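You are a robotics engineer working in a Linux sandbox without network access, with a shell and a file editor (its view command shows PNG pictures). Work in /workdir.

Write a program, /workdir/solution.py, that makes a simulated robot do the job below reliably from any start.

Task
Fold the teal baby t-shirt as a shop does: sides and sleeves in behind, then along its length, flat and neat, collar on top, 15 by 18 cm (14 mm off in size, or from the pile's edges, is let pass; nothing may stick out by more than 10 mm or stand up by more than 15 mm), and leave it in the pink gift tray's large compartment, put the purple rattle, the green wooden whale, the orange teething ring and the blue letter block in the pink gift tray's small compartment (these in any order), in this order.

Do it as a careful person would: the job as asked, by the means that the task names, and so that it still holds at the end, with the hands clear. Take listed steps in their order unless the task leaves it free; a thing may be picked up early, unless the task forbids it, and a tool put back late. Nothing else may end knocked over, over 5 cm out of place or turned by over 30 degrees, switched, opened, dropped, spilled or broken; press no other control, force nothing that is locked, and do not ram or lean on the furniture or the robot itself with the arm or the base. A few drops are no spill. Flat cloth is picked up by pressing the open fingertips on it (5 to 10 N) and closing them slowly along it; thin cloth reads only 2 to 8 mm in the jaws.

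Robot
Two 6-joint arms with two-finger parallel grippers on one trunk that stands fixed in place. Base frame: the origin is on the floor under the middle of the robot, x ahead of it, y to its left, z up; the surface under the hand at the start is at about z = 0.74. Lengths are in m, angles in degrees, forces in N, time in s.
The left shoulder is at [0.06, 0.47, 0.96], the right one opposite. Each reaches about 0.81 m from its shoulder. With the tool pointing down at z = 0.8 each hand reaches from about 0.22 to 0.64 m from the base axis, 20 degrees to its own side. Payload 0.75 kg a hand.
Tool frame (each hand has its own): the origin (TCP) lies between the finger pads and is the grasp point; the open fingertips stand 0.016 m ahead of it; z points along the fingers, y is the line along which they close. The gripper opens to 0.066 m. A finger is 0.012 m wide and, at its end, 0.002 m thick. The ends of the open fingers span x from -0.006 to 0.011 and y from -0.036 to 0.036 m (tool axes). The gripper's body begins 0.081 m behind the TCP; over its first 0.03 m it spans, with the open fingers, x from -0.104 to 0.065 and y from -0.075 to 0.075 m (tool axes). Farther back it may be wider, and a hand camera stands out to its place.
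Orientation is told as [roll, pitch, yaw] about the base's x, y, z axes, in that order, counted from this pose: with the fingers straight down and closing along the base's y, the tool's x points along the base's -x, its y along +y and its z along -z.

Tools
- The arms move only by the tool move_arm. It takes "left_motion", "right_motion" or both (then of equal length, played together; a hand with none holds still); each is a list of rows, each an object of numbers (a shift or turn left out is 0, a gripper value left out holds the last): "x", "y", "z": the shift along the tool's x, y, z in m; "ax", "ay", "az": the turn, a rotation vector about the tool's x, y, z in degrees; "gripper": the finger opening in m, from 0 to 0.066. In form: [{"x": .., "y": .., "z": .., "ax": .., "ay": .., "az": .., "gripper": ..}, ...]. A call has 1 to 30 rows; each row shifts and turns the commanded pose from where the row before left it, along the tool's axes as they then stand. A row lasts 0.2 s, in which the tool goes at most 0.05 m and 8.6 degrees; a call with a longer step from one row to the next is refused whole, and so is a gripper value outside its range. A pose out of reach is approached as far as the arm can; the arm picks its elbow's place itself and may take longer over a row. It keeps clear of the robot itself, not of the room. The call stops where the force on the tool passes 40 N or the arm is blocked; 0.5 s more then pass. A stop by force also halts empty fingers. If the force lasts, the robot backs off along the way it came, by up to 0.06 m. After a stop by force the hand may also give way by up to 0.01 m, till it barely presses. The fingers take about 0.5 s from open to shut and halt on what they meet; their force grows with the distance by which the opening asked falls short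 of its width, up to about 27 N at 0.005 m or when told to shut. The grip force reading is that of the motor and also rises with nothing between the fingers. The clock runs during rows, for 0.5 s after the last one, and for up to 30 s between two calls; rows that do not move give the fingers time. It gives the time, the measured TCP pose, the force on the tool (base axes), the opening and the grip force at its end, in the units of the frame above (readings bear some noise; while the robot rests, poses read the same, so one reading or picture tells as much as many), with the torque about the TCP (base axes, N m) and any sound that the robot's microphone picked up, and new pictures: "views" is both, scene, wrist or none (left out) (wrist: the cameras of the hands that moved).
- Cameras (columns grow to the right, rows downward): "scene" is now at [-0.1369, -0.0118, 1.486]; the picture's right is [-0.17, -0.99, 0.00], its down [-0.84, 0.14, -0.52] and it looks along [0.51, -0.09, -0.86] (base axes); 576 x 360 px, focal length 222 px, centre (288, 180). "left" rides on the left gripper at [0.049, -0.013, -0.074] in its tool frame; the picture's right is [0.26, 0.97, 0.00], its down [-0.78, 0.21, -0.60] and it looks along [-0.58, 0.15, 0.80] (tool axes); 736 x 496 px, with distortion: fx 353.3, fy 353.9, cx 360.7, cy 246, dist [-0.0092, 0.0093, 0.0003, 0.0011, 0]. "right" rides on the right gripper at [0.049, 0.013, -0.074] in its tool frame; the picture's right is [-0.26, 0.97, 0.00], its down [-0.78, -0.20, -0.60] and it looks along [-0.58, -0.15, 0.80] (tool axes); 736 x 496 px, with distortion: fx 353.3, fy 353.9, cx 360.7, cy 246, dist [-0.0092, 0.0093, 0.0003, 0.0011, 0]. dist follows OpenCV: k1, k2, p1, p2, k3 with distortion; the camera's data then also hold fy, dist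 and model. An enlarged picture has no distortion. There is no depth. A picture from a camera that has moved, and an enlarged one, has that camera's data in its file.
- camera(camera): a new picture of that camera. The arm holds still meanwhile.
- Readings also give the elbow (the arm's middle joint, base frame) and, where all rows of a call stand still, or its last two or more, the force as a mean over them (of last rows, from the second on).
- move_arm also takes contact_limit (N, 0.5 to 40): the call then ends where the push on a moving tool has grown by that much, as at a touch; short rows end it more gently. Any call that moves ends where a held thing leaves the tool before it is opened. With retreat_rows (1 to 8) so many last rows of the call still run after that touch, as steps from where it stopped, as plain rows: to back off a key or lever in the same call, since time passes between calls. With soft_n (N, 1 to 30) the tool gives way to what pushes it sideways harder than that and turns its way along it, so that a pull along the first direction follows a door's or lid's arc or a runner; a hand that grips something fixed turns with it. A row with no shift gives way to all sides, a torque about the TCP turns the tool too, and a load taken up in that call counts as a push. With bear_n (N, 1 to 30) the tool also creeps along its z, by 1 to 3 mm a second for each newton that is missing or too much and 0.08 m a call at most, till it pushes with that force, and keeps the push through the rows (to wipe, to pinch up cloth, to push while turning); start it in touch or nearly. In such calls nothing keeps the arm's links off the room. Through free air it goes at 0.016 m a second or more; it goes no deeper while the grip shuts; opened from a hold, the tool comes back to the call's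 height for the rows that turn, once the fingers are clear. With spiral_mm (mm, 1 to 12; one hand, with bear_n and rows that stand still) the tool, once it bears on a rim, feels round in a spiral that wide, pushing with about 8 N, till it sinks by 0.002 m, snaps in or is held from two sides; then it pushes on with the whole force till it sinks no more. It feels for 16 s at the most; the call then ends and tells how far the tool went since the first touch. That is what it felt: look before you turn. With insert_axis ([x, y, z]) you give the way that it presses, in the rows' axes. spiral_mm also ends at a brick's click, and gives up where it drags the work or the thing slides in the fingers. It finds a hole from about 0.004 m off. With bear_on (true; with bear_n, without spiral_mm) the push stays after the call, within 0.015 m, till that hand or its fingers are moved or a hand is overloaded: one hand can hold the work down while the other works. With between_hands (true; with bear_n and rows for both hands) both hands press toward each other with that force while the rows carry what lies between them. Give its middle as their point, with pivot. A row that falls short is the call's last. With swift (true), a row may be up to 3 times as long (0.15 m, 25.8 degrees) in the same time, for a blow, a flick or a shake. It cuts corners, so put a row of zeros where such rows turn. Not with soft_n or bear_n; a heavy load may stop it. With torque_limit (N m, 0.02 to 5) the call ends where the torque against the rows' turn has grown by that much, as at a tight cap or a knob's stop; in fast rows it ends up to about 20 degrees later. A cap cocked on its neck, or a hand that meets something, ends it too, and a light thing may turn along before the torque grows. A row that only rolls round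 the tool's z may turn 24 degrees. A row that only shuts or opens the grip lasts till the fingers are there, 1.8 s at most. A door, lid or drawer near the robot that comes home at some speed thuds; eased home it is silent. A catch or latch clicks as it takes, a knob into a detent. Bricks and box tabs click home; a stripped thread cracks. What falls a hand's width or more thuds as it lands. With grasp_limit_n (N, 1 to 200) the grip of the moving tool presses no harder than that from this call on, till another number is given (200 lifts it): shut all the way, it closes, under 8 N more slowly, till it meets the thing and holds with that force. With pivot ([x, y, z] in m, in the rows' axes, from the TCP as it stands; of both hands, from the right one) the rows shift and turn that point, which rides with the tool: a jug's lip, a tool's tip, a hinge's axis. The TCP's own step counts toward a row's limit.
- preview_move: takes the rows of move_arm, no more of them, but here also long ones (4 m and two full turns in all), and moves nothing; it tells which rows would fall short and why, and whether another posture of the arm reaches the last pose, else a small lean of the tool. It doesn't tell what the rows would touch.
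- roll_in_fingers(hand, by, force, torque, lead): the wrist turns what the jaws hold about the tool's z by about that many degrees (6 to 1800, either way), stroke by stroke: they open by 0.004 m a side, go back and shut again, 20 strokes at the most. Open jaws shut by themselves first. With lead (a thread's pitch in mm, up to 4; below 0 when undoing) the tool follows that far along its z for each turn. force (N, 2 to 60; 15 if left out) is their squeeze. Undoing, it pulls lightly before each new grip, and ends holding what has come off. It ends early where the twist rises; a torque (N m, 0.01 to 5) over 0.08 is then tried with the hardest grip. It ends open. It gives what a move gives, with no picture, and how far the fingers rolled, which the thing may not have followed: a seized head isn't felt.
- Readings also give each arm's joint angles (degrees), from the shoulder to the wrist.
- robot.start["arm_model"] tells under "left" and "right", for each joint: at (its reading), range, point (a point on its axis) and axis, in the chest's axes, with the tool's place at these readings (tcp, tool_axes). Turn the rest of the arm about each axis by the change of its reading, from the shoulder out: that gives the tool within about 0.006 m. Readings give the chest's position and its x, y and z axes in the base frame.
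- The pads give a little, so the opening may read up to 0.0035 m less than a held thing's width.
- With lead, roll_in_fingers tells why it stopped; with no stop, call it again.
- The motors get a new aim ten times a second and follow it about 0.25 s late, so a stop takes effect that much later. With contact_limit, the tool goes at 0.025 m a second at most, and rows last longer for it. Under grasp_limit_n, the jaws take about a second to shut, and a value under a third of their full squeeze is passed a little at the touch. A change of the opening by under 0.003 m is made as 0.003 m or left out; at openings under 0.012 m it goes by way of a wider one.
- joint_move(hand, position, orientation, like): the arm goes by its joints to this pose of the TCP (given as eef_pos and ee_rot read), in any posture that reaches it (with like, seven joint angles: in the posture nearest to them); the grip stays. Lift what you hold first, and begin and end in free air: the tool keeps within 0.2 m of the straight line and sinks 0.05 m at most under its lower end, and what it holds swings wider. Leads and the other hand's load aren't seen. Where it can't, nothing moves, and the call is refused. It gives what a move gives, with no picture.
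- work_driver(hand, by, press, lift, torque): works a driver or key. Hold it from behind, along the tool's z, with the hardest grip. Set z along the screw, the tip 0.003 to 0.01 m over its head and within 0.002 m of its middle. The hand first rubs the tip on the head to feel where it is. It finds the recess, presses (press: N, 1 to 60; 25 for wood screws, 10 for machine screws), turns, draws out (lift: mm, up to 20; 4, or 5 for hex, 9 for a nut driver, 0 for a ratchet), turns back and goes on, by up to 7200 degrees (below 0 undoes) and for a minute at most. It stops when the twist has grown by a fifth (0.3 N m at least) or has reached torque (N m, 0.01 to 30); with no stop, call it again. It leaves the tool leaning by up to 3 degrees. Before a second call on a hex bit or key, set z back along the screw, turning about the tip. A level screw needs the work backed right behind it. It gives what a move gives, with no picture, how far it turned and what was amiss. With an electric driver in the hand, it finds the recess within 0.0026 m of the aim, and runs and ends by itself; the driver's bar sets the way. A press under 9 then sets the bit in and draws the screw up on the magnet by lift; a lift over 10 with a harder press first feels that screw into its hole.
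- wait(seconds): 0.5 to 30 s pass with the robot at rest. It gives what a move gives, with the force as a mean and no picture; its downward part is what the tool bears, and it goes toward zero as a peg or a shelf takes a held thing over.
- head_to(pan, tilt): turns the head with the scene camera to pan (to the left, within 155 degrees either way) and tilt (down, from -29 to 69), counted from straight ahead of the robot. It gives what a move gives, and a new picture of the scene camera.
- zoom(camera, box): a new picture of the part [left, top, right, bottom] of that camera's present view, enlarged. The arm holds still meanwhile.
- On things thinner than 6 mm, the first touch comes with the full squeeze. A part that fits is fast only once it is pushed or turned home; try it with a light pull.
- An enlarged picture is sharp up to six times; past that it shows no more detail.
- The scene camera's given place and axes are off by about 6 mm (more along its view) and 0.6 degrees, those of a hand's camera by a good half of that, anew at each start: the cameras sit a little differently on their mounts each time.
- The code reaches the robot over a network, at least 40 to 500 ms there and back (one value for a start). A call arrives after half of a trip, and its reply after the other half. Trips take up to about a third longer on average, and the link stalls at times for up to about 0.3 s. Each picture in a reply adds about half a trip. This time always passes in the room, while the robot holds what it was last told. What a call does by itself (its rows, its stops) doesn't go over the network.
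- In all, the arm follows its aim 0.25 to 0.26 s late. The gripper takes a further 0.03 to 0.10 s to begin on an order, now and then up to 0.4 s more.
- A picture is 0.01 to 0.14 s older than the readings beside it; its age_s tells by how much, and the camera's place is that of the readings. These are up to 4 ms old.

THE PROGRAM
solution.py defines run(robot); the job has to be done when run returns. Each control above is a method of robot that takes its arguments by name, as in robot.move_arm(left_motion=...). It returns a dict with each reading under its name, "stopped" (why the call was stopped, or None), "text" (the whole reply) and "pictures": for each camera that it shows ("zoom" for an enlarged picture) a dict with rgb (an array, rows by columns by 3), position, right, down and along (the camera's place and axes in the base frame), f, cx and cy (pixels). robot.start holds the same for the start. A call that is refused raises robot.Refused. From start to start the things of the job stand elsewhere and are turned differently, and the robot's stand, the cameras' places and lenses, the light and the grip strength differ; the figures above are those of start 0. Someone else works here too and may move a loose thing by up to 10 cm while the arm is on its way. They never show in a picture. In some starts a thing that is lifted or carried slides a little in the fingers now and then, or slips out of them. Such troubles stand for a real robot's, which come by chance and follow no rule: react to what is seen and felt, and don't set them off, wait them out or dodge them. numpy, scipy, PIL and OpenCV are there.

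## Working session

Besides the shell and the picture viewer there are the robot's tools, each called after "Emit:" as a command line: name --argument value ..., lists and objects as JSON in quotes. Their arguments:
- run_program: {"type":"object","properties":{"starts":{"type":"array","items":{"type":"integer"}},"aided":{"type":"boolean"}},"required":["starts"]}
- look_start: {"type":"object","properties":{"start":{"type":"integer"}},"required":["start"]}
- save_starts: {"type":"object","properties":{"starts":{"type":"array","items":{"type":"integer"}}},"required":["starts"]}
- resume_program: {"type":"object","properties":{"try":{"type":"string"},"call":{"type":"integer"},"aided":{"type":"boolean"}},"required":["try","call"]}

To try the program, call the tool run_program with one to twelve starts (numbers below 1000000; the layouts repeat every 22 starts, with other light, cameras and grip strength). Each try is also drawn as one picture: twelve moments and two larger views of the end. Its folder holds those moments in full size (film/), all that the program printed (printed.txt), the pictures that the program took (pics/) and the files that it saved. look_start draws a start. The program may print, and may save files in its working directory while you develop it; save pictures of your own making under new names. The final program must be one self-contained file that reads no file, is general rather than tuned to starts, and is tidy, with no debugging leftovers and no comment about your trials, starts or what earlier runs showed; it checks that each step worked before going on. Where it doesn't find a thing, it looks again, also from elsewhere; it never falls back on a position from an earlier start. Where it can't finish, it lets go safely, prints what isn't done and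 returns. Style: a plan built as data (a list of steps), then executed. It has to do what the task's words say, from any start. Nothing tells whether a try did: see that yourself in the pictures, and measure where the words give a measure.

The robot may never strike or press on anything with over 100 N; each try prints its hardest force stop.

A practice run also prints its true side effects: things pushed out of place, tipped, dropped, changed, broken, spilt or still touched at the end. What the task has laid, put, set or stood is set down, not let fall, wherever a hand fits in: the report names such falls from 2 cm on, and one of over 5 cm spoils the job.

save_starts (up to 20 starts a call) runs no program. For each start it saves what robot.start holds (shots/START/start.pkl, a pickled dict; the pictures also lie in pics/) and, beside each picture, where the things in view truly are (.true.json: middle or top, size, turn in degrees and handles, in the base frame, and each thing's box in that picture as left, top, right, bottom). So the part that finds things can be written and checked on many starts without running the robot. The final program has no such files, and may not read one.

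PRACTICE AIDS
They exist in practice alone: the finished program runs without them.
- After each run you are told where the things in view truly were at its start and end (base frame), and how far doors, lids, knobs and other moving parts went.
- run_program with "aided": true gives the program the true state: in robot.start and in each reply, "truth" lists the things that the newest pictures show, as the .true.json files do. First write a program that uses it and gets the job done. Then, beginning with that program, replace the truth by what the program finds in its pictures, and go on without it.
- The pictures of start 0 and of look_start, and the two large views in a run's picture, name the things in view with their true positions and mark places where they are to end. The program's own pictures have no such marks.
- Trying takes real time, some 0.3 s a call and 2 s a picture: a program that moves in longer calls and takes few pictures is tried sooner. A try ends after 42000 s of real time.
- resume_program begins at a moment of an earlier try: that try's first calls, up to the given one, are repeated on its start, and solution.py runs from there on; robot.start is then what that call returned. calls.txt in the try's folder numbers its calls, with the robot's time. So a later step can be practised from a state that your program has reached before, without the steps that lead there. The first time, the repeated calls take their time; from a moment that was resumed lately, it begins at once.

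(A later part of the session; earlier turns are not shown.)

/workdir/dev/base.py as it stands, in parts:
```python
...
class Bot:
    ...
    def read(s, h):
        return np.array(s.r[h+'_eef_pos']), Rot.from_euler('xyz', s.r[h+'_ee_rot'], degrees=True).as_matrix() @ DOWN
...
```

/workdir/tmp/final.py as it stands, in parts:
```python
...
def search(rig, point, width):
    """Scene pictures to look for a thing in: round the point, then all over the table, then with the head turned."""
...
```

View /workdir/tmp/a.png

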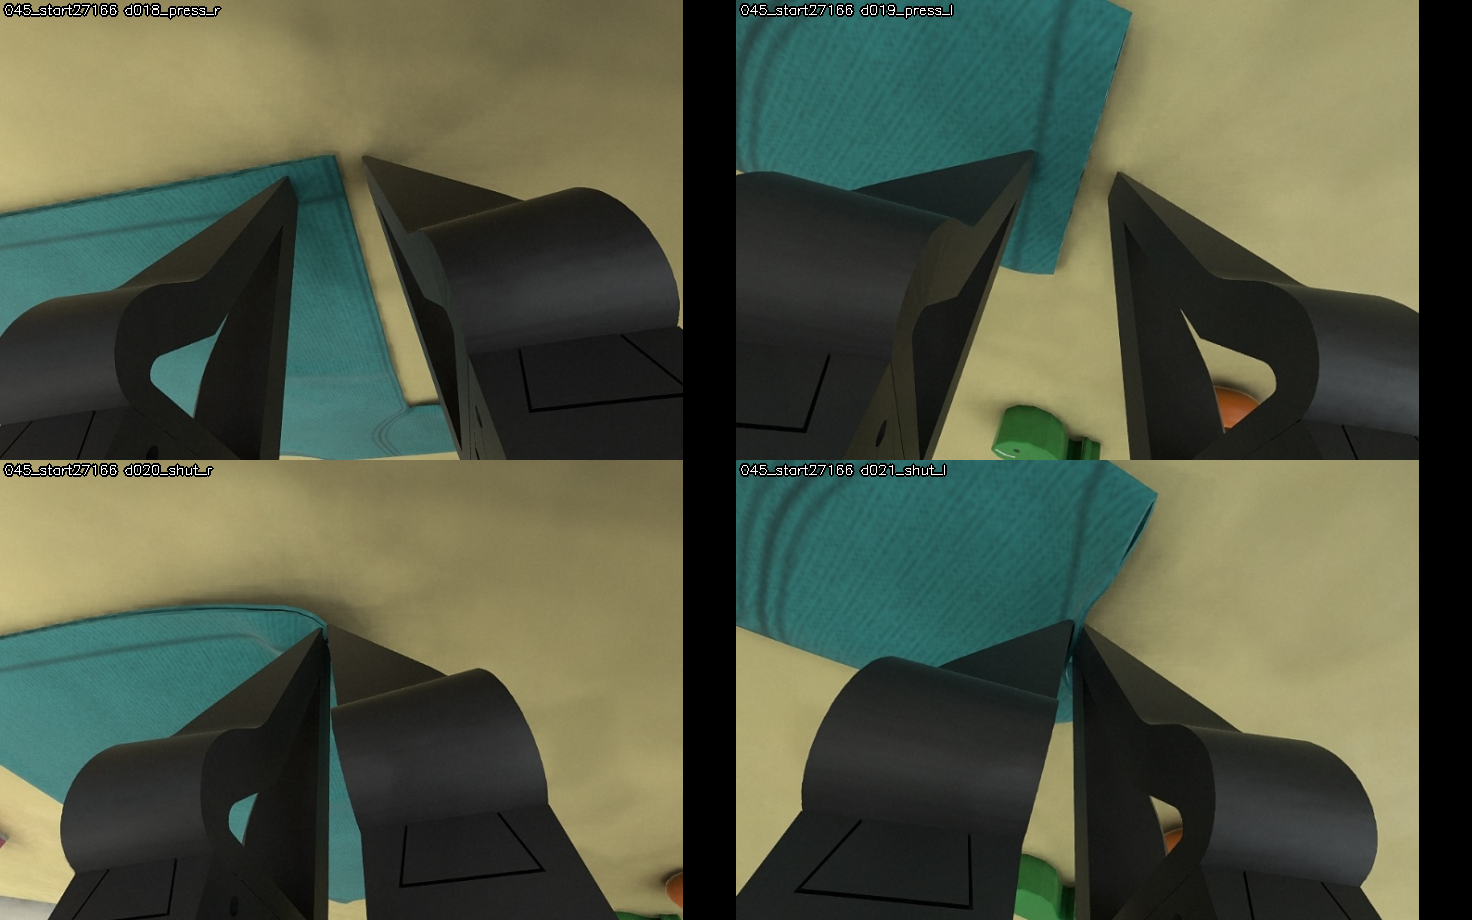

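```bash
cd /workdir && python3 - <<'E'
import glob,re
n=0;bad=[]
for f in sorted(glob.glob('runs/0[34]*/log.txt')):
    L=open(f).read().split('\n')
    for i,l in enumerate(L):
        if l.startswith('pinch'):
            for m in re.finditer(r'\| (\w) \[([^\]]*)\].*?F(\[[^\]]*\]) o([-\d.]+) g(\d+)',l):
                n+=1
                if int(m[5])<15:
                    nx=next((x for x in L[i+1:i+4] if x.startswith('ease_off')),'')
                    after=re.search(r'\| %s .*? o([-\d.]+) g(\d+)'%m[1],nx)
                    bad.append((f[5:-8],m[1],m[2],m[3],m[4],m[5],after and after.groups(), l[l.rfind(' g')+4:][:60]))
print(n,len(bad))
for b in bad: print(*b)
E
```

```text
555 304
030_start2 l 290 -52 744 [ 0  2 11] 4.1 5 ('1.8', '33')  
030_start2 l 316 132 748 [-5  6 18] 15.2 1 ('3.9', '10') stopped in row 3 (left hand): the held thing left the tool; 
030_start2 r 290  50 750 [-1 -1 12] 13.1 1 ('3.2', '6') stopped in row 3 (left hand): the held thing left the tool; 
030_start2 l 317 131 750 [0 0 2] 4.1 10 ('3.9', '10') 
030_start2 r 291  50 751 [0 0 1] 3.2 6 ('3.2', '6') 
030_start7 r 277  71 744 [ 1  0 12] 7.6 0 ('1.8', '27') stopped in row 3 (left hand): the held thing left the tool; 
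030_start7 l 458 200 743 [-5  4 20] 7.4 0 ('2.3', '27') stopped in row 3 (left hand): the held thing left the tool; 
030_start7 l 327 153 748 [-1  0 16] 4.1 9 ('3.7', '8')  
030_start7 l 270  48 752 [ 1 -1  9] 6.7 13 ('6.2', '11')  
030_start7 r 276 -43 752 [ 1  0 12] 7.4 11 ('6.7', '9')  
031_start12 r 274  59 744 [ 0 -1 10] 7.8 2 ('1.4', '17') stopped in row 3 (left hand): the held thing left the tool; 
031_start12 l 450 194 745 [-2  2 15] 7.6 1 ('2.5', '24') stopped in row 3 (left hand): the held thing left the tool; 
031_start12 l 287 -49 745 [-1  5 10] 18.5 0 ('2.2', '22') stopped in row 1 (right hand): the held thing left the tool;
031_start12 r  476 -162  742 [-4 -3 18] 17.1 2 ('2.2', '27') stopped in row 1 (right hand): the held thing left the tool;
031_start12 r 287  34 749 [ 0  0 10] 4.2 10 ('3.1', '6')  
031_start16 r 272  61 745 [ 0  0 11] 7.4 1 ('1.7', '20') stopped in row 3 (left hand): the held thing left the tool; 
031_start16 l 445 196 744 [-2  2 15] 8.2 0 ('2.4', '20') stopped in row 3 (left hand): the held thing left the tool; 
031_start16 l 287 -52 745 [ 1 -1 10] 4.1 6 ('2.2', '31') 
031_start16 r  478 -163  743 [-1 -1 10] 4.8 3 ('2.4', '31') 
031_start16 l 328 149 749 [-1  0 15] 4.3 11 ('4.1', '10') 
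031_start16 r 286  61 749 [ 1  2 11] 8.2 4 ('3.6', '26') 
031_start3 l 290 -53 745 [ 4 -9 11] 3.2 8 ('2.6', '7')  
031_start3 r  481 -161  744 [-2 -2 11] 3.0 11 ('2.7', '10')  
031_start3 l 312 136 748 [-5  6 20] 16.3 0 ('4.0', '10') stopped in row 3 (left hand): the held thing left the tool; 
031_start3 r 280  44 749 [-1 -3 13] 16.3 0 ('4.3', '8') stopped in row 3 (left hand): the held thing left the tool; 
031_start3 l 313 135 750 [-1  0  2] 4.2 10 ('4.0', '10') 
031_start3 r 281  44 750 [1 1 2] 4.5 9 ('4.3', '8') 
031_start7 l 290 -52 743 [-3  8 11] 4.4 6 ('2.1', '27') 
031_start7 r  481 -162  745 [-3 -2 12] 4.6 4 ('2.3', '27') 
031_start7 l 319 143 748 [-7  7 22] 16.1 0 ('3.5', '27') stopped in row 3 (left hand): the held thing left the tool; 
031_start7 r 284  49 748 [ 1  1 11] 15.2 0 ('4.4', '9') stopped in row 3 (left hand): the held thing left the tool; 
031_start7 r 285  49 750 [1 1 1] 4.4 9 ('4.4', '9') 
031_start7 r 271 -45 753 [ 1  1 12] 8.3 6 ('7.6', '3') 
032_start1 r 273  60 743 [ 1  3 11] 1.5 13 ('1.4', '13')  
032_start1 l 291 -51 744 [ 1 -1 11] 3.1 4 ('1.8', '33')  
032_start1 l 267  49 752 [ 1 -2 13] 10.2 4 ('5.0', '33') stopped in row 4 (left hand): the held thing left the tool; 
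032_start1 r 268 -45 753 [-1 -1 12] 10.8 3 ('4.2', '33') stopped in row 4 (left hand): the held thing left the tool; 
032_start12 r 273  61 745 [ 1  2 12] 1.7 14 ('1.4', '13') 
032_start12 l 450 194 745 [-3  3 15] 4.2 5 ('2.2', '33') 
032_start12 l 290 -46 745 [ 3 -8 11] 5.6 5 ('2.2', '33')  
032_start12 l 317 130 750 [-5  6 22] 15.1 0 ('3.9', '7') stopped in row 3 (left hand): the held thing left the tool; 
032_start12 r 289  47 749 [-1  0  9] 15.4 0 ('3.1', '9') stopped in row 3 (left hand): the held thing left the tool; 
032_start12 l 318 129 751 [0 0 2] 3.9 8 ('3.9', '7') 
032_start12 r 290  48 750 [1 1 2] 3.1 9 ('3.1', '9') 
032_start20 r 277  66 746 [ 2  6 13] 2.9 7 ('2.4', '5')  
032_start20 l 292 -49 745 [ 0  1 14] 3.1 8 ('2.4', '6') 
032_start20 r  483 -158  743 [-5 -5 15] 2.9 6 ('2.6', '6') 
032_start20 l 271  51 754 [-1  0 14] 17.0 3 ('6.2', '10') stopped in row 3 (right hand): the held thing left the tool;
032_start20 r 269 -46 754 [ 0  0 14] 16.3 2 ('5.0', '28') stopped in row 3 (right hand): the held thing left the tool;
032_start20 l 271  50 755 [-1  0  3] 12.2 1 ('6.2', '10') stopped in row 1 (left hand): the held thing left the tool; 
032_start20 r 270 -46 755 [-1 -1  3] 11.0 3 ('5.0', '28') stopped in row 1 (left hand): the held thing left the tool; 
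032_start20 l 271  49 756 [ 1 -1  2] 6.5 11 ('6.2', '10')  
032_start20 r 270 -46 755 [0 0 2] 6.2 12 ('5.0', '28')  
032_start9 l 451 199 744 [-3  2 15] 3.9 6 ('2.2', '33') 
032_start9 l 291 -52 745 [ 2 -4 11] 3.4 5 ('1.7', '33') 
032_start9 r  484 -159  743 [-1 -1 13] 3.4 7 ('2.8', '5') 
032_start9 l 313 123 749 [-6  7 17] 19.9 0 ('3.9', '10') stopped in row 2 (left hand): the held thing left the tool; 
032_start9 r 288  33 749 [-1 -1 14] 19.6 0 ('3.4', '33') stopped in row 2 (left hand): the held thing left the tool; 
032_start9 l 314 122 750 [ 1 -1  1] 3.9 10 ('3.9', '10')  
034_start1 l 287 -48 744 [ 0  0 11] 4.1 7 ('2.0', '33')  
034_start1 l 411 148 749 [-2  0 13] 13.7 0 ('3.5', '33') stopped in row 5 (right hand): the held thing left the tool;
034_start1 r 407  57 750 [ 0  1 11] 12.7 0 ('2.5', '33') stopped in row 5 (right hand): the held thing left the tool;
034_start12 r 274  62 745 [-2 -6 10] 1.7 11 ('1.4', '10')  
034_start12 l 316 120 750 [-5  7 21] 19.9 0 ('3.4', '33') stopped in row 2 (left hand): the held thing left the tool; 
034_start12 r 288  36 749 [-1 -2 11] 20.2 1 ('4.2', '12') stopped in row 2 (left hand): the held thing left the tool; 
034_start12 r 289  36 750 [ 0 -1  2] 4.2 12 ('4.2', '12')  
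034_start12 l 404 145 753 [-1  1 15] 12.6 1 ('3.6', '33') stopped in row 5 (left hand): the held thing left the tool; 
034_start12 r 400  61 752 [-4 -3 14] 11.2 2 ('3.6', '12') stopped in row 5 (left hand): the held thing left the tool; 
034_start12 r 400  61 752 [3 2 2] 3.6 12 ('3.6', '12')  
034_start16 r 273  60 745 [-2 -7 11] 2.4 6 ('1.9', '4')  
034_start16 l 286 -50 745 [-2  6 11] 8.4 2 ('2.4', '32') stopped in row 3 (right hand): the held thing left the tool;
034_start16 r  477 -160  743 [-3 -3 16] 8.6 0 ('2.4', '16') stopped in row 3 (right hand): the held thing left the tool;
034_start16 l 313 117 750 [-3  2 13] 3.6 9 ('3.4', '8')  
034_start16 r 288  32 749 [ 0  0 11] 4.1 11 ('4.1', '11')  
034_start16 l 406 147 751 [-2  1 16] 13.2 3 ('3.6', '31') stopped in row 5 (left hand): the held thing left the tool; 
034_start16 r 402  59 752 [-1  0 13] 16.6 1 ('4.6', '9') stopped in row 5 (left hand): the held thing left the tool; 
034_start16 r 402  60 753 [3 3 2] 4.6 9 ('4.6', '9') 
034_start20 r 277  68 746 [ 1  4 12] 2.2 11 ('1.9', '10')  
034_start20 l 289 -50 745 [-3  8 10] 3.1 8 ('2.4', '6')  
034_start20 l 314 123 749 [-6  7 21] 16.3 0 ('3.8', '7') stopped in row 3 (left hand): the held thing left the tool; 
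034_start20 r 287  30 749 [-4 -7 18] 15.8 0 ('4.1', '8') stopped in row 3 (left hand): the held thing left the tool; 
034_start20 l 316 122 751 [-2  1  2] 4.3 9 ('3.8', '7') 
034_start20 r 287  31 750 [0 1 1] 4.1 9 ('4.1', '8') 
034_start20 l 405 148 752 [-1  0 14] 7.7 5 ('3.8', '28') 
034_start20 r 399  57 751 [-2 -2 12] 8.2 4 ('3.6', '24') 
034_start3 l 291 -54 745 [ 2 -4 10] 4.5 2 ('2.2', '20') stopped in row 3 (right hand): the held thing left the tool;
034_start3 r  482 -161  744 [-6 -4 18] 7.7 0 ('2.6', '21') stopped in row 3 (right hand): the held thing left the tool;
034_start3 l 315 114 749 [-3  2 13] 3.8 10 ('3.7', '11')  
034_start3 l 409 146 750 [-5  3 16] 11.2 1 ('3.7', '29') stopped in row 5 (right hand): the held thing left the tool;
034_start3 r 405  58 752 [ 0  1 13] 14.2 0 ('1.4', '12') stopped in row 5 (right hand): the held thing left the tool;
034_start3 r 404  59 753 [1 1 2] 1.6 13 ('1.4', '12')  
034_start3 l 414 149 750 [-3  2 15] 8.3 6 ('3.7', '27') 
034_start3 r 412  60 752 [-4 -4 13] 8.6 6 ('4.2', '26') 
034_start5 l 285 -49 744 [ 4 -8 11] 6.5 4 ('1.8', '33')  
034_start5 l 312 124 748 [-6  8 19] 15.1 0 ('4.0', '7') stopped in row 3 (left hand): the held thing left the tool; 
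034_start5 r 287  35 748 [-2 -4 13] 15.5 1 ('3.2', '33') stopped in row 3 (left hand): the held thing left the tool; 
034_start5 l 313 123 750 [-2  1  3] 4.3 9 ('4.0', '7')  
034_start5 r 405  54 750 [ 0  1 11] 8.3 5 ('3.6', '25') 
034_start7 r 277  67 745 [ 1  3 13] 2.1 8 ('1.8', '7')  
034_start7 l 289 -50 743 [ 1 -1 12] 5.3 6 ('2.1', '27') 
034_start7 r  480 -161  744 [-6 -5 13] 4.8 3 ('2.3', '27') 
034_start7 l 312 127 748 [-5  5 22] 14.7 0 ('3.2', '27') stopped in row 3 (left hand): the held thing left the tool; 
034_start7 r 287  38 748 [ 0  0 12] 15.4 1 ('4.1', '9') stopped in row 3 (left hand): the held thing left the tool; 
034_start7 r 288  39 750 [0 1 2] 4.4 8 ('4.1', '9') 
034_start7 l 412 148 749 [ 0  0 12] 2.8 9 ('2.3', '9') 
034_start7 r 407  59 751 [ 5  6 13] 3.9 7 ('3.0', '5') 
034_start9 r 277  68 745 [ 1  3 10] 3.4 4 ('1.7', '33') 
034_start9 l 453 199 744 [-3  2 15] 3.9 4 ('2.2', '33') 
034_start9 l 291 -50 745 [-1  3 11] 12.6 0 ('2.2', '33') stopped in row 2 (right hand): the held thing left the tool;
034_start9 r  479 -161  742 [-8 -6 20] 10.4 2 ('2.2', '33') stopped in row 2 (right hand): the held thing left the tool;
034_start9 l 317 119 750 [-2  2 13] 4.2 9 ('3.9', '9')  
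034_start9 r 288  31 748 [-1 -2 11] 4.5 10 ('4.2', '9')  
035_start1 l 290 -53 744 [  4 -10  11] 3.4 9 ('2.4', '5')  
035_start1 r 289  33 748 [-1  0 14] 6.7 5 ('3.5', '33') 
035_start12 l 290 -42 744 [-2  5 11] 9.0 1 ('2.5', '16') stopped in row 3 (right hand): the held thing left the tool;
035_start12 r  479 -157  742 [-7 -5 12] 8.1 0 ('2.5', '20') stopped in row 3 (right hand): the held thing left the tool;
035_start12 r 294  41 749 [ 0 -1 13] 7.3 4 ('3.1', '30') 
035_start15 l 285 -53 746 [  4 -12  11] 4.5 5 ('2.2', '25')  
035_start15 l 309 121 748 [-6  7 18] 15.5 0 ('3.2', '25') stopped in row 3 (left hand): the held thing left the tool; 
035_start15 r 284  32 749 [-3 -6 15] 15.3 0 ('3.4', '25') stopped in row 3 (left hand): the held thing left the tool; 
035_start15 r  282 -129  747 [ 0 -1 14] 7.0 14 ('6.1', '12')  
035_start16 l 290 -50 745 [-3  9 10] 3.1 5 ('2.9', '4') 
035_start16 r  480 -159  743 [-2 -1 12] 4.8 4 ('2.4', '31') 
035_start16 l 309 118 749 [-4  4 15] 15.1 1 ('4.1', '10') stopped in row 3 (left hand): the held thing left the tool; 
035_start16 r 286  31 749 [-1  1 10] 14.6 1 ('4.1', '9') stopped in row 3 (left hand): the held thing left the tool; 
035_start16 l 311 117 750 [ 1 -1  2] 4.1 10 ('4.1', '10') 
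035_start16 r 287  33 750 [0 0 1] 4.1 9 ('4.1', '9') 
035_start2 r 276  62 745 [ 2  7 11] 3.2 4 ('1.6', '33') 
035_start2 l 450 196 743 [-3  3 15] 4.1 5 ('2.3', '33') 
035_start2 l 290 -52 742 [ 2 -5 12] 5.3 4 ('1.8', '33')  
035_start2 l 313 121 748 [-4  5 19] 7.4 7 ('3.0', '33') 
035_start2 r 291  34 749 [ 0  0 10] 6.9 4 ('3.5', '33') 
035_start20 r 278  65 746 [-2 -8 12] 2.2 10 ('2.2', '10')  
035_start20 l 289 -48 745 [ 1 -2 10] 4.3 6 ('1.9', '28') 
035_start20 r  478 -161  743 [-4 -3 13] 5.0 4 ('2.2', '28') 
035_start20 l 314 122 749 [-5  5 19] 14.9 0 ('3.1', '17') stopped in row 3 (left hand): the held thing left the tool; 
035_start20 r 286  33 748 [-2 -2 14] 14.9 0 ('3.6', '28') stopped in row 3 (left hand): the held thing left the tool; 
035_start21 l 288 -54 744 [  4 -10  10] 3.4 8 ('2.7', '5') 
035_start21 r  480 -161  744 [-5 -4 14] 4.4 5 ('2.0', '33') 
035_start21 l 313 114 747 [-3  3 13] 13.6 1 ('3.4', '14') stopped in row 3 (left hand): the held thing left the tool; 
035_start21 r 288  30 749 [-1 -1 11] 15.6 1 ('3.4', '33') stopped in row 3 (left hand): the held thing left the tool; 
035_start21 l 314 113 749 [ 2 -1  2] 3.4 14 ('3.4', '14')  
035_start3 r 277  63 745 [ 0 -1 11] 4.5 4 ('1.8', '29')  
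035_start3 l 289 -54 745 [-1  3 10] 3.5 4 ('1.9', '29')  
035_start3 r 288  29 749 [-1 -1 13] 7.0 4 ('3.5', '29') 
035_start3 l 405 148 750 [ 0  0 11] 6.2 14 ('4.5', '29')  
035_start6 r 276  60 744 [-2 -5 10] 3.0 8 ('2.5', '7')  
035_start6 l 311 123 748 [-3  3 16] 15.8 0 ('2.7', '29') stopped in row 3 (left hand): the held thing left the tool; 
035_start6 r 288  39 749 [-1 -2 13] 15.0 0 ('3.5', '29') stopped in row 3 (left hand): the held thing left the tool; 
035_start7 l 285 -42 743 [-2  6 14] 3.7 8 ('3.2', '8') 
035_start7 r  474 -157  745 [-5 -4 13] 4.4 4 ('2.3', '27') 
035_start7 l 401 154 747 [ 2  1 13] 3.5 7 ('3.5', '7')  
035_start8 r 274  62 744 [ 3  8 11] 7.1 2 ('1.5', '18')  
035_start8 l 291 -53 744 [-2  7 11] 4.6 5 ('3.7', '4') 
035_start8 r  482 -161  743 [-4 -3 14] 4.3 5 ('3.1', '3') 
035_start8 l 312 122 748 [-6  7 19] 16.0 1 ('4.3', '7') stopped in row 3 (left hand): the held thing left the tool; 
035_start8 r 289  38 748 [-1 -2 11] 15.6 1 ('3.6', '21') stopped in row 3 (left hand): the held thing left the tool; 
035_start8 l 313 121 749 [ 2 -2  2] 4.4 7 ('4.3', '7')  
035_start8 r  282 -141  746 [ 0 -2 13] 7.3 8 ('4.1', '21') 
035_start9 r 278  68 745 [ 2  5 10] 3.4 5 ('1.7', '33') 
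035_start9 l 455 199 744 [-5  4 16] 3.9 5 ('2.2', '33') 
035_start9 l 289 -51 745 [-2  8 10] 3.6 7 ('2.8', '4')  
035_start9 l 313 122 749 [-4  6 16] 15.4 0 ('4.2', '11') stopped in row 3 (left hand): the held thing left the tool; 
035_start9 r 285  33 749 [ 0  2 12] 14.8 1 ('3.9', '8') stopped in row 3 (left hand): the held thing left the tool; 
035_start9 l 314 121 751 [0 0 2] 4.2 11 ('4.2', '11') 
035_start9 r 284  35 750 [0 0 1] 4.2 8 ('3.9', '8') 
036_start1 l 291 -52 744 [ 3 -8 12] 2.9 8 ('2.4', '7')  
036_start1 l 308 121 748 [-5  6 20] 15.1 0 ('2.9', '33') stopped in row 3 (left hand): the held thing left the tool; 
036_start1 r 288  36 747 [-3 -5 12] 15.3 0 ('3.5', '33') stopped in row 3 (left hand): the held thing left the tool; 
036_start10 r 278  54 743 [ -3 -10  10] 3.1 5 ('2.3', '3')  
036_start10 l 289 -55 747 [ 2 -4 11] 4.3 6 ('2.7', '3') 
036_start10 r  481 -163  744 [-4 -4 14] 5.1 4 ('2.3', '21') 
036_start10 l 311 117 749 [-4  4 16] 15.6 1 ('4.3', '6') stopped in row 3 (left hand): the held thing left the tool; 
036_start10 r 289  33 748 [-1 -1 11] 13.3 1 ('3.9', '20') stopped in row 3 (left hand): the held thing left the tool; 
036_start10 l 312 117 751 [0 0 2] 4.3 6 ('4.3', '6')  
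036_start10 l 287  46 752 [-4  6 12] 23.4 0 ('7.4', '5') stopped in row 2 (right hand): the held thing left the tool;
036_start10 r 288 -44 749 [-2 -4 13] 21.8 1 ('6.6', '16') stopped in row 2 (right hand): the held thing left the tool;
036_start10 l 288  46 754 [0 1 3] 8.2 6 ('7.4', '5')  
036_start12 r 274  61 745 [ 0 -1 11] 8.4 0 ('2.0', '16') stopped in row 3 (left hand): the held thing left the tool; 
036_start12 l 450 195 745 [-2  1 16] 8.7 0 ('2.2', '33') stopped in row 3 (left hand): the held thing left the tool; 
036_start12 r  480 -162  743 [-2 -2 10] 5.9 4 ('2.2', '33') 
036_start12 l 318 126 750 [-5  6 22] 16.0 0 ('4.2', '12') stopped in row 3 (left hand): the held thing left the tool; 
036_start12 r 285  45 749 [-1 -1 11] 15.7 1 ('4.2', '9') stopped in row 3 (left hand): the held thing left the tool; 
036_start12 l 319 125 751 [0 0 3] 4.2 11 ('4.2', '12')  
036_start12 r 286  46 750 [1 1 1] 4.2 10 ('4.2', '9')  
036_start12 r 280  49 749 [ 0 -1 11] 6.7 9 ('5.9', '7') 
036_start13 r 275  60 744 [-2 -8 11] 2.3 8 ('2.3', '7')  
036_start13 l 316 123 750 [ 0  0 13] 3.5 10 ('3.5', '10') 
036_start13 r 290  38 748 [-1 -3 14] 7.4 4 ('3.5', '30') 
036_start17 r 275  60 745 [-2 -7 12] 2.6 7 ('2.2', '5')  
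036_start17 l 289 -50 744 [-2  8  9] 4.6 4 ('1.9', '33')  
036_start17 l 313 125 749 [-3  3 16] 13.3 1 ('3.4', '29') stopped in row 3 (left hand): the held thing left the tool; 
036_start17 r 291  40 750 [ 0  0 12] 12.6 1 ('3.5', '33') stopped in row 3 (left hand): the held thing left the tool; 
036_start20 r 280  64 746 [ 2  6 11] 2.9 6 ('2.6', '4')  
036_start20 l 293 -47 745 [ 0 -1 15] 3.6 7 ('2.9', '5') 
036_start20 r  483 -157  743 [-4 -3 14] 3.1 5 ('2.9', '5') 
036_start20 l 314 133 749 [-5  5 21] 15.1 1 ('3.4', '8') stopped in row 3 (left hand): the held thing left the tool; 
036_start20 r 285  41 749 [-2 -2 14] 14.9 0 ('4.1', '10') stopped in row 3 (left hand): the held thing left the tool; 
036_start20 l 315 132 751 [-1  0  3] 3.6 9 ('3.4', '8')  
036_start20 r 286  41 750 [ 0 -1  1] 4.3 10 ('4.1', '10')  
036_start4 l 291 -53 747 [ 0  2 10] 3.6 4 ('1.4', '27') 
036_start4 r  485 -159  742 [-1  0 11] 4.9 6 ('2.4', '26') 
036_start9 l 288 -49 745 [-1  5 11] 12.9 0 ('2.2', '33') stopped in row 2 (right hand): the held thing left the tool;
036_start9 r  479 -157  743 [-4 -3 16] 12.9 0 ('2.2', '33') stopped in row 2 (right hand): the held thing left the tool;
036_start9 l 289 -49 746 [ 4 -9  2] 3.4 4 ('2.2', '33') 
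036_start9 r  480 -157  744 [-2 -1  2] 3.4 4 ('2.2', '33') 
036_start9 l 311 127 749 [-9 12 25] 15.4 0 ('1.4', '32') stopped in row 3 (left hand): the force on the tool passed i
036_start9 r 289  32 749 [-1 -2 12] 6.7 2 ('4.2', '9') stopped in row 3 (left hand): the force on the tool passed i
036_start9 r 288  32 750 [1 2 2] 4.2 10 ('4.2', '9')   stops so far: 1, the hardest at 57 N
036_start9 l 276  43 753 [ 0  0 12] 7.0 14 ('6.4', '13')   stops so far: 1, the hardest at 57 N
037_start200 r 276  62 744 [-3 -8 10] 3.6 5 ('1.3', '33')  
037_start200 l 295 -54 746 [ 2 -5 13] 5.0 6 ('2.0', '33') 
037_start200 r  491 -156  743 [-3 -2 12] 4.6 5 ('2.3', '33') 
037_start200 r 293  31 748 [-2 -3 11] 5.9 5 ('3.3', '33') 
037_start200 l 295  48 754 [0 0 9] 9.6 6 ('5.9', '14') stopped in row 4 (right hand): the held thing left the tool;
037_start200 r 293 -43 751 [-3 -4 13] 11.2 6 ('6.3', '19') stopped in row 4 (right hand): the held thing left the tool;
037_start200 l 296  47 754 [0 0 3] 6.3 14 ('5.9', '14')  
037_start201 l 292 -57 745 [-2  4 11] 3.2 6 ('2.9', '4') 
037_start201 r  490 -156  743 [-5 -4 13] 4.0 5 ('3.2', '3') 
037_start201 l 302 110 748 [-4  4 18] 14.7 1 ('3.4', '7') stopped in row 3 (left hand): the held thing left the tool; 
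037_start201 r 285  23 748 [-1 -1 12] 14.7 0 ('3.6', '25') stopped in row 3 (left hand): the held thing left the tool; 
037_start201 l 304 109 749 [-1  1  2] 3.4 8 ('3.4', '7')  
037_start201 l 287  50 751 [-6  8 17] 22.7 0 ('6.9', '14') stopped in row 2 (left hand): the held thing left the tool; 
037_start201 r 287 -43 750 [-4 -7 13] 22.3 0 ('6.7', '15') stopped in row 2 (left hand): the held thing left the tool; 
037_start201 l 289  48 753 [0 0 4] 7.3 14 ('6.9', '14')  
037_start203 r 274  59 746 [-2 -5 11] 4.5 4 ('2.2', '22')  
037_start203 l 293 -55 743 [ 0  0 10] 2.2 12 ('1.9', '10') 
037_start203 r  492 -153  744 [-7 -5 17] 4.2 5 ('3.2', '2') 
037_start204 r 273  62 745 [ 1  1 11] 8.7 2 ('1.2', '12') stopped in row 3 (left hand): the held thing left the tool; 
037_start204 l 449 195 744 [-6  4 18] 7.5 0 ('2.4', '24') stopped in row 3 (left hand): the held thing left the tool; 
037_start204 r 273  63 746 [ 3 10  2] 1.5 12 ('1.2', '12')  
037_start204 r 282  43 750 [ 1  1 10] 8.1 4 ('3.3', '25') 
037_start205 r 278  68 742 [ -3 -11  11] 8.1 1 ('1.7', '33') stopped in row 3 (left hand): the held thing left the tool; 
037_start205 l 452 200 744 [-4  3 17] 7.0 0 ('2.2', '28') stopped in row 3 (left hand): the held thing left the tool; 
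037_start205 l 298 -62 745 [ 1  0 11] 3.9 3 ('1.7', '33') 
037_start205 r  499 -156  743 [-4 -3 10] 4.2 8 ('3.9', '7') 
037_start205 l 286  46 750 [-4  6 14] 23.5 0 ('6.2', '21') stopped in row 2 (right hand): the held thing left the tool;
037_start205 r 288 -47 748 [-5 -8 15] 23.5 0 ('6.4', '19') stopped in row 2 (right hand): the held thing left the tool;
037_start206 l 305 123 748 [-8 10 24] 6.4 0 ('3.2', '6') stopped in row 4 (left hand): the force on the tool passed i
037_start206 r 293  35 748 [-2 -6 13] 6.8 4 ('4.0', '8') stopped in row 4 (left hand): the force on the tool passed i
037_start206 l 305 122 749 [ 0 -1  0] 3.2 7 ('3.2', '6')  stops so far: 1, the hardest at 53 N
037_start206 r 292  36 749 [ 0 -1  2] 4.4 8 ('4.0', '8')  stops so far: 1, the hardest at 53 N
037_start209 l 294 -52 747 [ 2 -5 11] 3.5 7 ('2.9', '4') 
037_start209 r  489 -154  743 [ 0  0 14] 4.5 5 ('2.1', '33') 
037_start209 l 305 120 749 [-4  4 17] 11.5 1 ('2.9', '8') stopped in row 3 (left hand): the force on the tool passed i
037_start209 r 288  32 749 [-2 -5 16] 15.4 0 ('4.0', '10') stopped in row 3 (left hand): the force on the tool passed i
037_start209 l 305 120 750 [0 0 1] 2.9 8 ('2.9', '8')   stops so far: 1, the hardest at 40 N
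037_start209 r 289  32 750 [0 0 1] 4.0 10 ('4.0', '10')   stops so far: 1, the hardest at 40 N
037_start209 l 289  45 753 [-2  3 10] 7.0 12 ('6.7', '11')   stops so far: 1, the hardest at 40 N
037_start212 l 297 -55 745 [ 2 -6 10] 2.6 14 ('2.2', '14') 
037_start212 r  491 -156  745 [-7 -5 15] 4.8 4 ('2.2', '33') 
037_start212 l 310 121 748 [-2  2 14] 3.0 14 ('3.0', '14')  
037_start212 l 289  48 751 [-4  6 15] 22.6 1 ('7.0', '17') stopped in row 2 (left hand): the held thing left the tool; 
037_start212 r 292 -44 752 [1 1 7] 22.2 0 ('7.4', '14') stopped in row 2 (left hand): the held thing left the tool; 
037_start212 l 290  47 753 [0 0 3] 10.7 4 ('7.0', '17') stopped in row 2 (right hand): the held thing left the tool;
037_start212 r 293 -43 755 [0 0 4] 12.6 2 ('7.4', '14') stopped in row 2 (right hand): the held thing left the tool;
037_start212 r 294 -42 756 [0 1 2] 7.8 14 ('7.4', '14')  
041_start224 r 275  65 745 [-2 -7 10] 3.3 4 ('1.5', '28')  
041_start224 l 295 -51 744 [ 0  2 10] 8.7 3 ('2.1', '28')  
041_start224 l 307 119 748 [-4  5 17] 15.6 0 ('3.3', '28') stopped in row 3 (left hand): the held thing left the tool; 
041_start224 r 291  32 749 [-4 -7 13] 16.2 0 ('4.5', '8') stopped in row 3 (left hand): the held thing left the tool; 
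041_start224 r 292  33 751 [1 1 1] 4.5 7 ('4.5', '8') 
041_start224 l 291  47 752 [-2  2  9] 8.1 14 ('7.2', '13')  
041_start224 r 289 -44 751 [-1 -2  9] 7.5 13 ('7.2', '11')  
041_start227 l 457 198 744 [-1  1 11] 4.3 4 ('2.2', '33') 
041_start227 l 295 -52 744 [ 3 -8 12] 13.1 0 ('2.2', '23') stopped in row 2 (right hand): the held thing left the tool;
041_start227 r  489 -154  745 [-4 -3 16] 13.3 0 ('2.5', '16') stopped in row 2 (right hand): the held thing left the tool;
041_start227 l 312 122 748 [-6  7 17] 15.2 0 ('3.8', '6') stopped in row 3 (left hand): the held thing left the tool; 
041_start227 r 287  33 748 [-3 -8 13] 15.8 0 ('3.8', '9') stopped in row 3 (left hand): the held thing left the tool; 
041_start227 l 313 121 750 [-1  0  2] 4.1 8 ('3.8', '6') 
041_start227 r 288  34 749 [ 0 -1  2] 3.8 9 ('3.8', '9') 
041_start227 l 286  48 751 [-2  4 10] 16.2 2 ('5.8', '33') stopped in row 3 (left hand): the held thing left the tool; 
041_start227 r 286 -44 750 [-3 -5 10] 17.2 1 ('6.6', '12') stopped in row 3 (left hand): the held thing left the tool; 
041_start227 r 287 -43 752 [0 0 4] 7.0 13 ('6.6', '12')  
041_start229 r 278  68 744 [ 0 -2 11] 4.3 5 ('1.7', '33')  
041_start229 r 292  24 748 [-2 -4  8] 7.7 6 ('3.2', '33') 
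041_start230 r 275  57 743 [ 2  6 14] 7.3 3 ('1.8', '19') 
041_start230 l 450 193 743 [-3  2 17] 3.2 6 ('2.8', '5') 
041_start230 l 311 119 748 [-4  5 13] 15.4 0 ('3.8', '6') stopped in row 3 (left hand): the held thing left the tool; 
041_start230 r 289  35 748 [-2 -4 12] 15.4 0 ('3.8', '18') stopped in row 3 (left hand): the held thing left the tool; 
041_start230 l 312 118 749 [0 1 2] 3.8 6 ('3.8', '6')  
041_start230 r 289 -39 752 [-2 -3 10] 8.0 12 ('7.3', '11')  
041_start232 l 304 -52 745 [-3  9 11] 3.6 4 ('2.1', '34')  
041_start232 l 295 -57 745 [-1  3 11] 3.4 7 ('2.7', '6') 
041_start232 r  493 -159  742 [-4 -3 14] 3.5 9 ('2.9', '7') 
041_start232 l 310 116 750 [-11  15  26] 24.8 0 ('3.4', '33') stopped in row 2 (left hand): the force on the tool passed i
041_start232 r 287  28 748 [-2 -4 11] 20.9 0 ('2.2', '7') stopped in row 2 (left hand): the force on the tool passed i
041_start232 r 289  29 750 [1 1 2] 2.7 9 ('2.2', '7')  stops so far: 1, the hardest at 49 N
041_start232 l 294  47 753 [-1  2  7] 15.1 4 ('6.4', '24') stopped in row 3 (left hand): the held thing left the tool; 
041_start232 r 291 -45 751 [-2 -2  6] 15.3 2 ('6.9', '15') stopped in row 3 (left hand): the held thing left the tool; 
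041_start232 l 294  46 754 [0 0 2] 9.7 4 ('6.4', '24') stopped in row 1 (left hand): the held thing left the tool; 
041_start232 r 292 -44 753 [0 0 2] 10.2 5 ('6.9', '15') stopped in row 1 (left hand): the held thing left the tool; 
041_start233 l 298 -58 745 [ 1 -2 13] 3.5 10 ('3.0', '8') 
041_start233 r  497 -153  744 [-1 -1 14] 3.5 5 ('2.1', '33') 
041_start233 l 309 116 748 [-1  1 13] 3.7 9 ('3.6', '8')  
041_start235 r 274  54 743 [-1 -4 12] 5.1 3 ('2.0', '27')  
041_start235 l 310 114 747 [-7 10 20] 16.0 0 ('3.1', '28') stopped in row 3 (left hand): the force on the tool passed i
041_start235 r 294  27 748 [-2 -4 13] 14.8 1 ('3.5', '17') stopped in row 3 (left hand): the force on the tool passed i
041_start235 l 289  44 750 [-1  2  9] 13.3 6 ('8.2', '4') stopped in row 4 (right hand): the held thing left the tool;
041_start235 r 287 -45 752 [-3 -5 12] 10.1 6 ('6.2', '27') stopped in row 4 (right hand): the held thing left the tool;
041_start235 l 290  44 752 [0 1 3] 8.2 6 ('8.2', '4') stopped in row 1 (left hand): the held thing left the tool; 
041_start235 r 288 -43 753 [0 0 1] 9.4 5 ('6.2', '27') stopped in row 1 (left hand): the held thing left the tool; 
041_start235 l 291  44 753 [ 1 -1  1] 8.2 6 ('8.2', '4')   stops so far: 1, the hardest at 40 N
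045_start27166 r 277  61 744 [ 1  3 13] 6.6 3 ('1.5', '23')  
```

```bash
cd /workdir && sed -n 68,84p runs/045_start27166/calls.txt; cat > solution.py <<'E'
def run(robot):
    r = robot.start
    def show(r): print(round(r['time'],1), *[(h[0], round(r[h+'_opening']*1000,1), r[h+'_grasp_force'], [round(v*1000) for v in r[h+'_eef_pos']], r[h+'_contact_force']) for h in ('left','right')])
    show(r)
    for k in range(3): show(robot.wait(seconds=0.5))
    for k in range(2): show(robot.move_arm(left_motion=[{'gripper':0.0}], right_motion=[{'gripper':0.0}]))
E
```

```text
68 69.6 s move_arm
69 71.0 s move_arm
70 74.0 s move_arm
71 74.1 s zoom
72 78.5 s move_arm
73 79.5 s move_arm
74 80.5 s move_arm
75 80.6 s zoom
76 82.0 s move_arm
77 83.0 s move_arm
78 83.1 s camera
79 83.2 s camera
80 89.9 s move_arm
81 91.0 s move_arm
82 91.1 s camera
83 91.2 s camera
84 95.5 s move_arm
```

Emit:
resume_program --try "045_start27166" --call 80 --aided true

```text
start 27166: the program ran to its end; ended at 95 s after 5 calls; force stops 0; side effects: baby tee is still touched; picture: runs/046_start27166/film.png
truly, at the start (base frame, m): pink gift tray's large compartment top [0.354, -0.32, 0.744], turned -90.0 degrees; teal baby t-shirt middle [0.457, 0.067, 0.742], its own corners (two of the hem, then the upper outer ends) [[0.275, -0.069, 0.742], [0.274, 0.2, 0.744], [0.543, 0.276, 0.743], [0.546, -0.142, 0.743]], the middle of its top edge [0.617, 0.068, 0.742], 100% lying open; purple rattle middle [0.266, 0.363, 0.756], turned -81.0 degrees; pink gift tray's small compartment top [0.521, -0.321, 0.744], turned -90.0 degrees; green wooden whale middle [0.532, 0.34, 0.75], turned -61.0 degrees; orange teething ring middle [0.437, 0.326, 0.748], turned 159.0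 degrees; blue letter block middle [0.364, 0.496, 0.758], turned 36.0 degrees; pink gift tray middle [0.412, -0.32, 0.765], turned -90.0 degrees
truly, at the end (base frame, m): teal baby t-shirt middle [0.473, 0.0, 0.742], its own corners (two of the hem, then the upper outer ends) [[0.35, -0.188, 0.742], [0.269, 0.056, 0.742], [0.473, 0.219, 0.741], [0.63, -0.163, 0.742]], the middle of its top edge [0.621, 0.057, 0.742], 100% lying open; purple rattle middle [0.266, 0.363, 0.756], turned -81.0 degrees; pink gift tray's small compartment top [0.529, -0.345, 0.744], turned -90.0 degrees; green wooden whale middle [0.532, 0.34, 0.75], turned -61.0 degrees; orange teething ring middle [0.437, 0.326, 0.748], turned 159.0 degrees; blue letter block middle [0.364, 0.496, 0.758], turned 36.0 degrees; pink gift tray middle [0.421, -0.345, 0.765], turned -90.0 degrees
89.9 ('l', 2.3, 26.1, [457, 194, 759], [-1.9, 2.1, 13.8]) ('r', 6.6, 2.7, [277, 65, 758], [1.8, 2.7, 13.0])
90.9 ('l', 2.3, 26.3, [457, 194, 759], [-2.2, 2.1, 13.7]) ('r', 6.6, 2.7, [277, 65, 758], [1.0, 3.2, 13.6])
92.0 ('l', 2.3, 26.3, [457, 194, 759], [-1.8, 1.0, 12.5]) ('r', 6.6, 3.5, [277, 65, 758], [1.1, 3.4, 13.0])
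93.1 ('l', 2.3, 26.3, [457, 194, 759], [0.4, 2.2, 13.6]) ('r', 6.6, 2.8, [277, 65, 758], [1.6, 3.3, 12.0])
93.8 ('l', 2.3, 25.6, [457, 194, 759], [-1.9, 1.2, 13.0]) ('r', 6.6, 3.0, [277, 65, 758], [0.4, 2.5, 11.6])
94.6 ('l', 2.3, 25.9, [457, 194, 759], [-1.7, 1.7, 14.9]) ('r', 6.6, 3.1, [277, 65, 758], [1.0, 2.8, 12.7])
```

```bash
cd /workdir && sed -n 66,86p runs/044_start27166/calls.txt | tr '\n' ';'; cat > solution.py <<'E'
import cv2
def run(robot):
    r = robot.start
    print(r['text'][:200].replace('\n',' | ') if r.get('stopped') else '', r.get('stopped'))
    r = robot.wait(seconds=0.5)
    print(round(r['time'],1), *[(h[0], round(r[h+'_opening']*1000,1), r[h+'_grasp_force'], [round(v*1000) for v in r[h+'_eef_pos']], r[h+'_contact_force']) for h in ('left','right')])
    cv2.imwrite('r.jpg', robot.camera(camera='right')['pictures']['right']['rgb'][..., ::-1])
E
```

```text
66 66.6 s move_arm;67 68.0 s move_arm;68 69.7 s move_arm;69 71.0 s move_arm;70 74.0 s move_arm;71 74.1 s zoom;72 78.4 s move_arm;73 79.4 s move_arm;74 80.4 s move_arm;75 80.5 s zoom;76 82.2 s move_arm;77 84.5 s move_arm;78 85.8 s move_arm;79 87.2 s move_arm;80 88.4 s move_arm;81 89.6 s move_arm;82 91.3 s move_arm;83 92.7 s move_arm;84 95.3 s move_arm;85 95.4 s zoom;86 95.5 s zoom;
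```

Emit:
resume_program --try "044_start27166" --call 93 --aided true

```text
start 27166: the program ran to its end; ended at 113 s after 2 calls; force stops 0; side effects: baby tee is still touched; picture: runs/047_start27166/film.png
truly, at the start (base frame, m): pink gift tray's large compartment top [0.354, -0.32, 0.744], turned -90.0 degrees; teal baby t-shirt middle [0.457, 0.067, 0.742], its own corners (two of the hem, then the upper outer ends) [[0.275, -0.069, 0.742], [0.274, 0.2, 0.744], [0.543, 0.276, 0.743], [0.546, -0.142, 0.743]], the middle of its top edge [0.617, 0.068, 0.742], 100% lying open; purple rattle middle [0.266, 0.363, 0.756], turned -81.0 degrees; pink gift tray's small compartment top [0.521, -0.321, 0.744], turned -90.0 degrees; green wooden whale middle [0.532, 0.34, 0.75], turned -61.0 degrees; orange teething ring middle [0.437, 0.326, 0.748], turned 159.0 degrees; blue letter block middle [0.364, 0.496, 0.758], turned 36.0 degrees; pink gift tray middle [0.412, -0.32, 0.765], turned -90.0 degrees
truly, at the end (base frame, m): teal baby t-shirt middle [0.475, 0.012, 0.743], its own corners (two of the hem, then the upper outer ends) [[0.367, -0.177, 0.742], [0.275, 0.069, 0.742], [0.46, 0.226, 0.748], [0.628, -0.144, 0.741]], the middle of its top edge [0.616, 0.076, 0.742], 99% lying open; purple rattle middle [0.266, 0.363, 0.756], turned -81.0 degrees; pink gift tray's small compartment top [0.528, -0.345, 0.744], turned -90.0 degrees; green wooden whale middle [0.532, 0.34, 0.75], turned -61.0 degrees; orange teething ring middle [0.437, 0.326, 0.748], turned 159.0 degrees; blue letter block middle [0.364, 0.496, 0.758], turned 36.0 degrees; pink gift tray middle [0.419, -0.345, 0.765], turned -90.0 degrees
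 None
112.9 ('l', 2.5, 19.0, [448, 203, 759], [-4.8, 3.8, 11.5]) ('r', 0.0, 4.7, [269, 71, 757], [-3.3, -9.1, 9.6])
```

Emit:
resume_program --try "044_start27166" --call 92 --aided true

```text
start 27166: the program ran to its end; ended at 106 s after 2 calls; force stops 0; side effects: baby tee is still touched; picture: runs/048_start27166/film.png
truly, at the start (base frame, m): pink gift tray's large compartment top [0.354, -0.32, 0.744], turned -90.0 degrees; teal baby t-shirt middle [0.457, 0.067, 0.742], its own corners (two of the hem, then the upper outer ends) [[0.275, -0.069, 0.742], [0.274, 0.2, 0.744], [0.543, 0.276, 0.743], [0.546, -0.142, 0.743]], the middle of its top edge [0.617, 0.068, 0.742], 100% lying open; purple rattle middle [0.266, 0.363, 0.756], turned -81.0 degrees; pink gift tray's small compartment top [0.521, -0.321, 0.744], turned -90.0 degrees; green wooden whale middle [0.532, 0.34, 0.75], turned -61.0 degrees; orange teething ring middle [0.437, 0.326, 0.748], turned 159.0 degrees; blue letter block middle [0.364, 0.496, 0.758], turned 36.0 degrees; pink gift tray middle [0.412, -0.32, 0.765], turned -90.0 degrees
truly, at the end (base frame, m): teal baby t-shirt middle [0.48, 0.005, 0.743], its own corners (two of the hem, then the upper outer ends) [[0.366, -0.18, 0.742], [0.275, 0.069, 0.742], [0.474, 0.223, 0.742], [0.628, -0.155, 0.741]], the middle of its top edge [0.624, 0.065, 0.742], 100% lying open; purple rattle middle [0.266, 0.363, 0.756], turned -81.0 degrees; pink gift tray's small compartment top [0.528, -0.345, 0.744], turned -90.0 degrees; green wooden whale middle [0.532, 0.34, 0.75], turned -61.0 degrees; orange teething ring middle [0.437, 0.326, 0.748], turned 159.0 degrees; blue letter block middle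 [0.364, 0.496, 0.758], turned 36.0 degrees; pink gift tray middle [0.419, -0.345, 0.765], turned -90.0 degrees
 None
105.7 ('l', 28.8, 1.2, [447, 203, 760], [-5.6, 4.9, 13.8]) ('r', 26.9, 0.0, [271, 70, 759], [-1.6, -9.4, 12.7])
```

Emit:
resume_program --try "044_start27166" --call 76 --aided true

```text
start 27166: the program ran to its end; ended at 83 s after 2 calls; force stops 0; side effects: baby tee is still touched; picture: runs/049_start27166/film.png
truly, at the start (base frame, m): pink gift tray's large compartment top [0.354, -0.32, 0.744], turned -90.0 degrees; teal baby t-shirt middle [0.457, 0.067, 0.742], its own corners (two of the hem, then the upper outer ends) [[0.275, -0.069, 0.742], [0.274, 0.2, 0.744], [0.543, 0.276, 0.743], [0.546, -0.142, 0.743]], the middle of its top edge [0.617, 0.068, 0.742], 100% lying open; purple rattle middle [0.266, 0.363, 0.756], turned -81.0 degrees; pink gift tray's small compartment top [0.521, -0.321, 0.744], turned -90.0 degrees; green wooden whale middle [0.532, 0.34, 0.75], turned -61.0 degrees; orange teething ring middle [0.437, 0.326, 0.748], turned 159.0 degrees; blue letter block middle [0.364, 0.496, 0.758], turned 36.0 degrees; pink gift tray middle [0.412, -0.32, 0.765], turned -90.0 degrees
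truly, at the end (base frame, m): teal baby t-shirt middle [0.483, -0.003, 0.743], its own corners (two of the hem, then the upper outer ends) [[0.363, -0.181, 0.742], [0.285, 0.075, 0.744], [0.484, 0.218, 0.743], [0.623, -0.171, 0.741]], the middle of its top edge [0.628, 0.049, 0.742], 99% lying open; purple rattle middle [0.266, 0.363, 0.756], turned -81.0 degrees; pink gift tray's small compartment top [0.528, -0.345, 0.744], turned -90.0 degrees; green wooden whale middle [0.532, 0.34, 0.75], turned -61.0 degrees; orange teething ring middle [0.437, 0.326, 0.748], turned 159.0 degrees; blue letter block middle [0.364, 0.496, 0.758], turned 36.0 degrees; pink gift tray middle [0.419, -0.345, 0.765], turned -90.0 degrees
 None
83.2 ('l', 25.6, 0.9, [457, 200, 760], [0.5, 1.1, 16.0]) ('r', 23.5, 0.0, [273, 75, 760], [0.2, -1.5, 14.6])
```

Emit:
resume_program --try "044_start27166" --call 77 --aided true

```text
start 27166: the program ran to its end; ended at 86 s after 2 calls; force stops 0; side effects: baby tee is still touched; picture: runs/050_start27166/film.png
truly, at the start (base frame, m): pink gift tray's large compartment top [0.354, -0.32, 0.744], turned -90.0 degrees; teal baby t-shirt middle [0.457, 0.067, 0.742], its own corners (two of the hem, then the upper outer ends) [[0.275, -0.069, 0.742], [0.274, 0.2, 0.744], [0.543, 0.276, 0.743], [0.546, -0.142, 0.743]], the middle of its top edge [0.617, 0.068, 0.742], 100% lying open; purple rattle middle [0.266, 0.363, 0.756], turned -81.0 degrees; pink gift tray's small compartment top [0.521, -0.321, 0.744], turned -90.0 degrees; green wooden whale middle [0.532, 0.34, 0.75], turned -61.0 degrees; orange teething ring middle [0.437, 0.326, 0.748], turned 159.0 degrees; blue letter block middle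 [0.364, 0.496, 0.758], turned 36.0 degrees; pink gift tray middle [0.412, -0.32, 0.765], turned -90.0 degrees
truly, at the end (base frame, m): teal baby t-shirt middle [0.48, 0.005, 0.743], its own corners (two of the hem, then the upper outer ends) [[0.366, -0.18, 0.742], [0.28, 0.075, 0.742], [0.472, 0.22, 0.749], [0.628, -0.155, 0.741]], the middle of its top edge [0.623, 0.065, 0.742], 99% lying open; purple rattle middle [0.266, 0.363, 0.756], turned -81.0 degrees; pink gift tray's small compartment top [0.528, -0.345, 0.744], turned -90.0 degrees; green wooden whale middle [0.532, 0.34, 0.75], turned -61.0 degrees; orange teething ring middle [0.437, 0.326, 0.748], turned 159.0 degrees; blue letter block middle [0.364, 0.496, 0.758], turned 36.0 degrees; pink gift tray middle [0.419, -0.345, 0.765], turned -90.0 degrees
 None
85.6 ('l', 2.3, 26.3, [456, 200, 759], [-1.9, 2.0, 13.0]) ('r', 0.0, 20.1, [271, 79, 758], [0.6, 5.2, 9.5])
```

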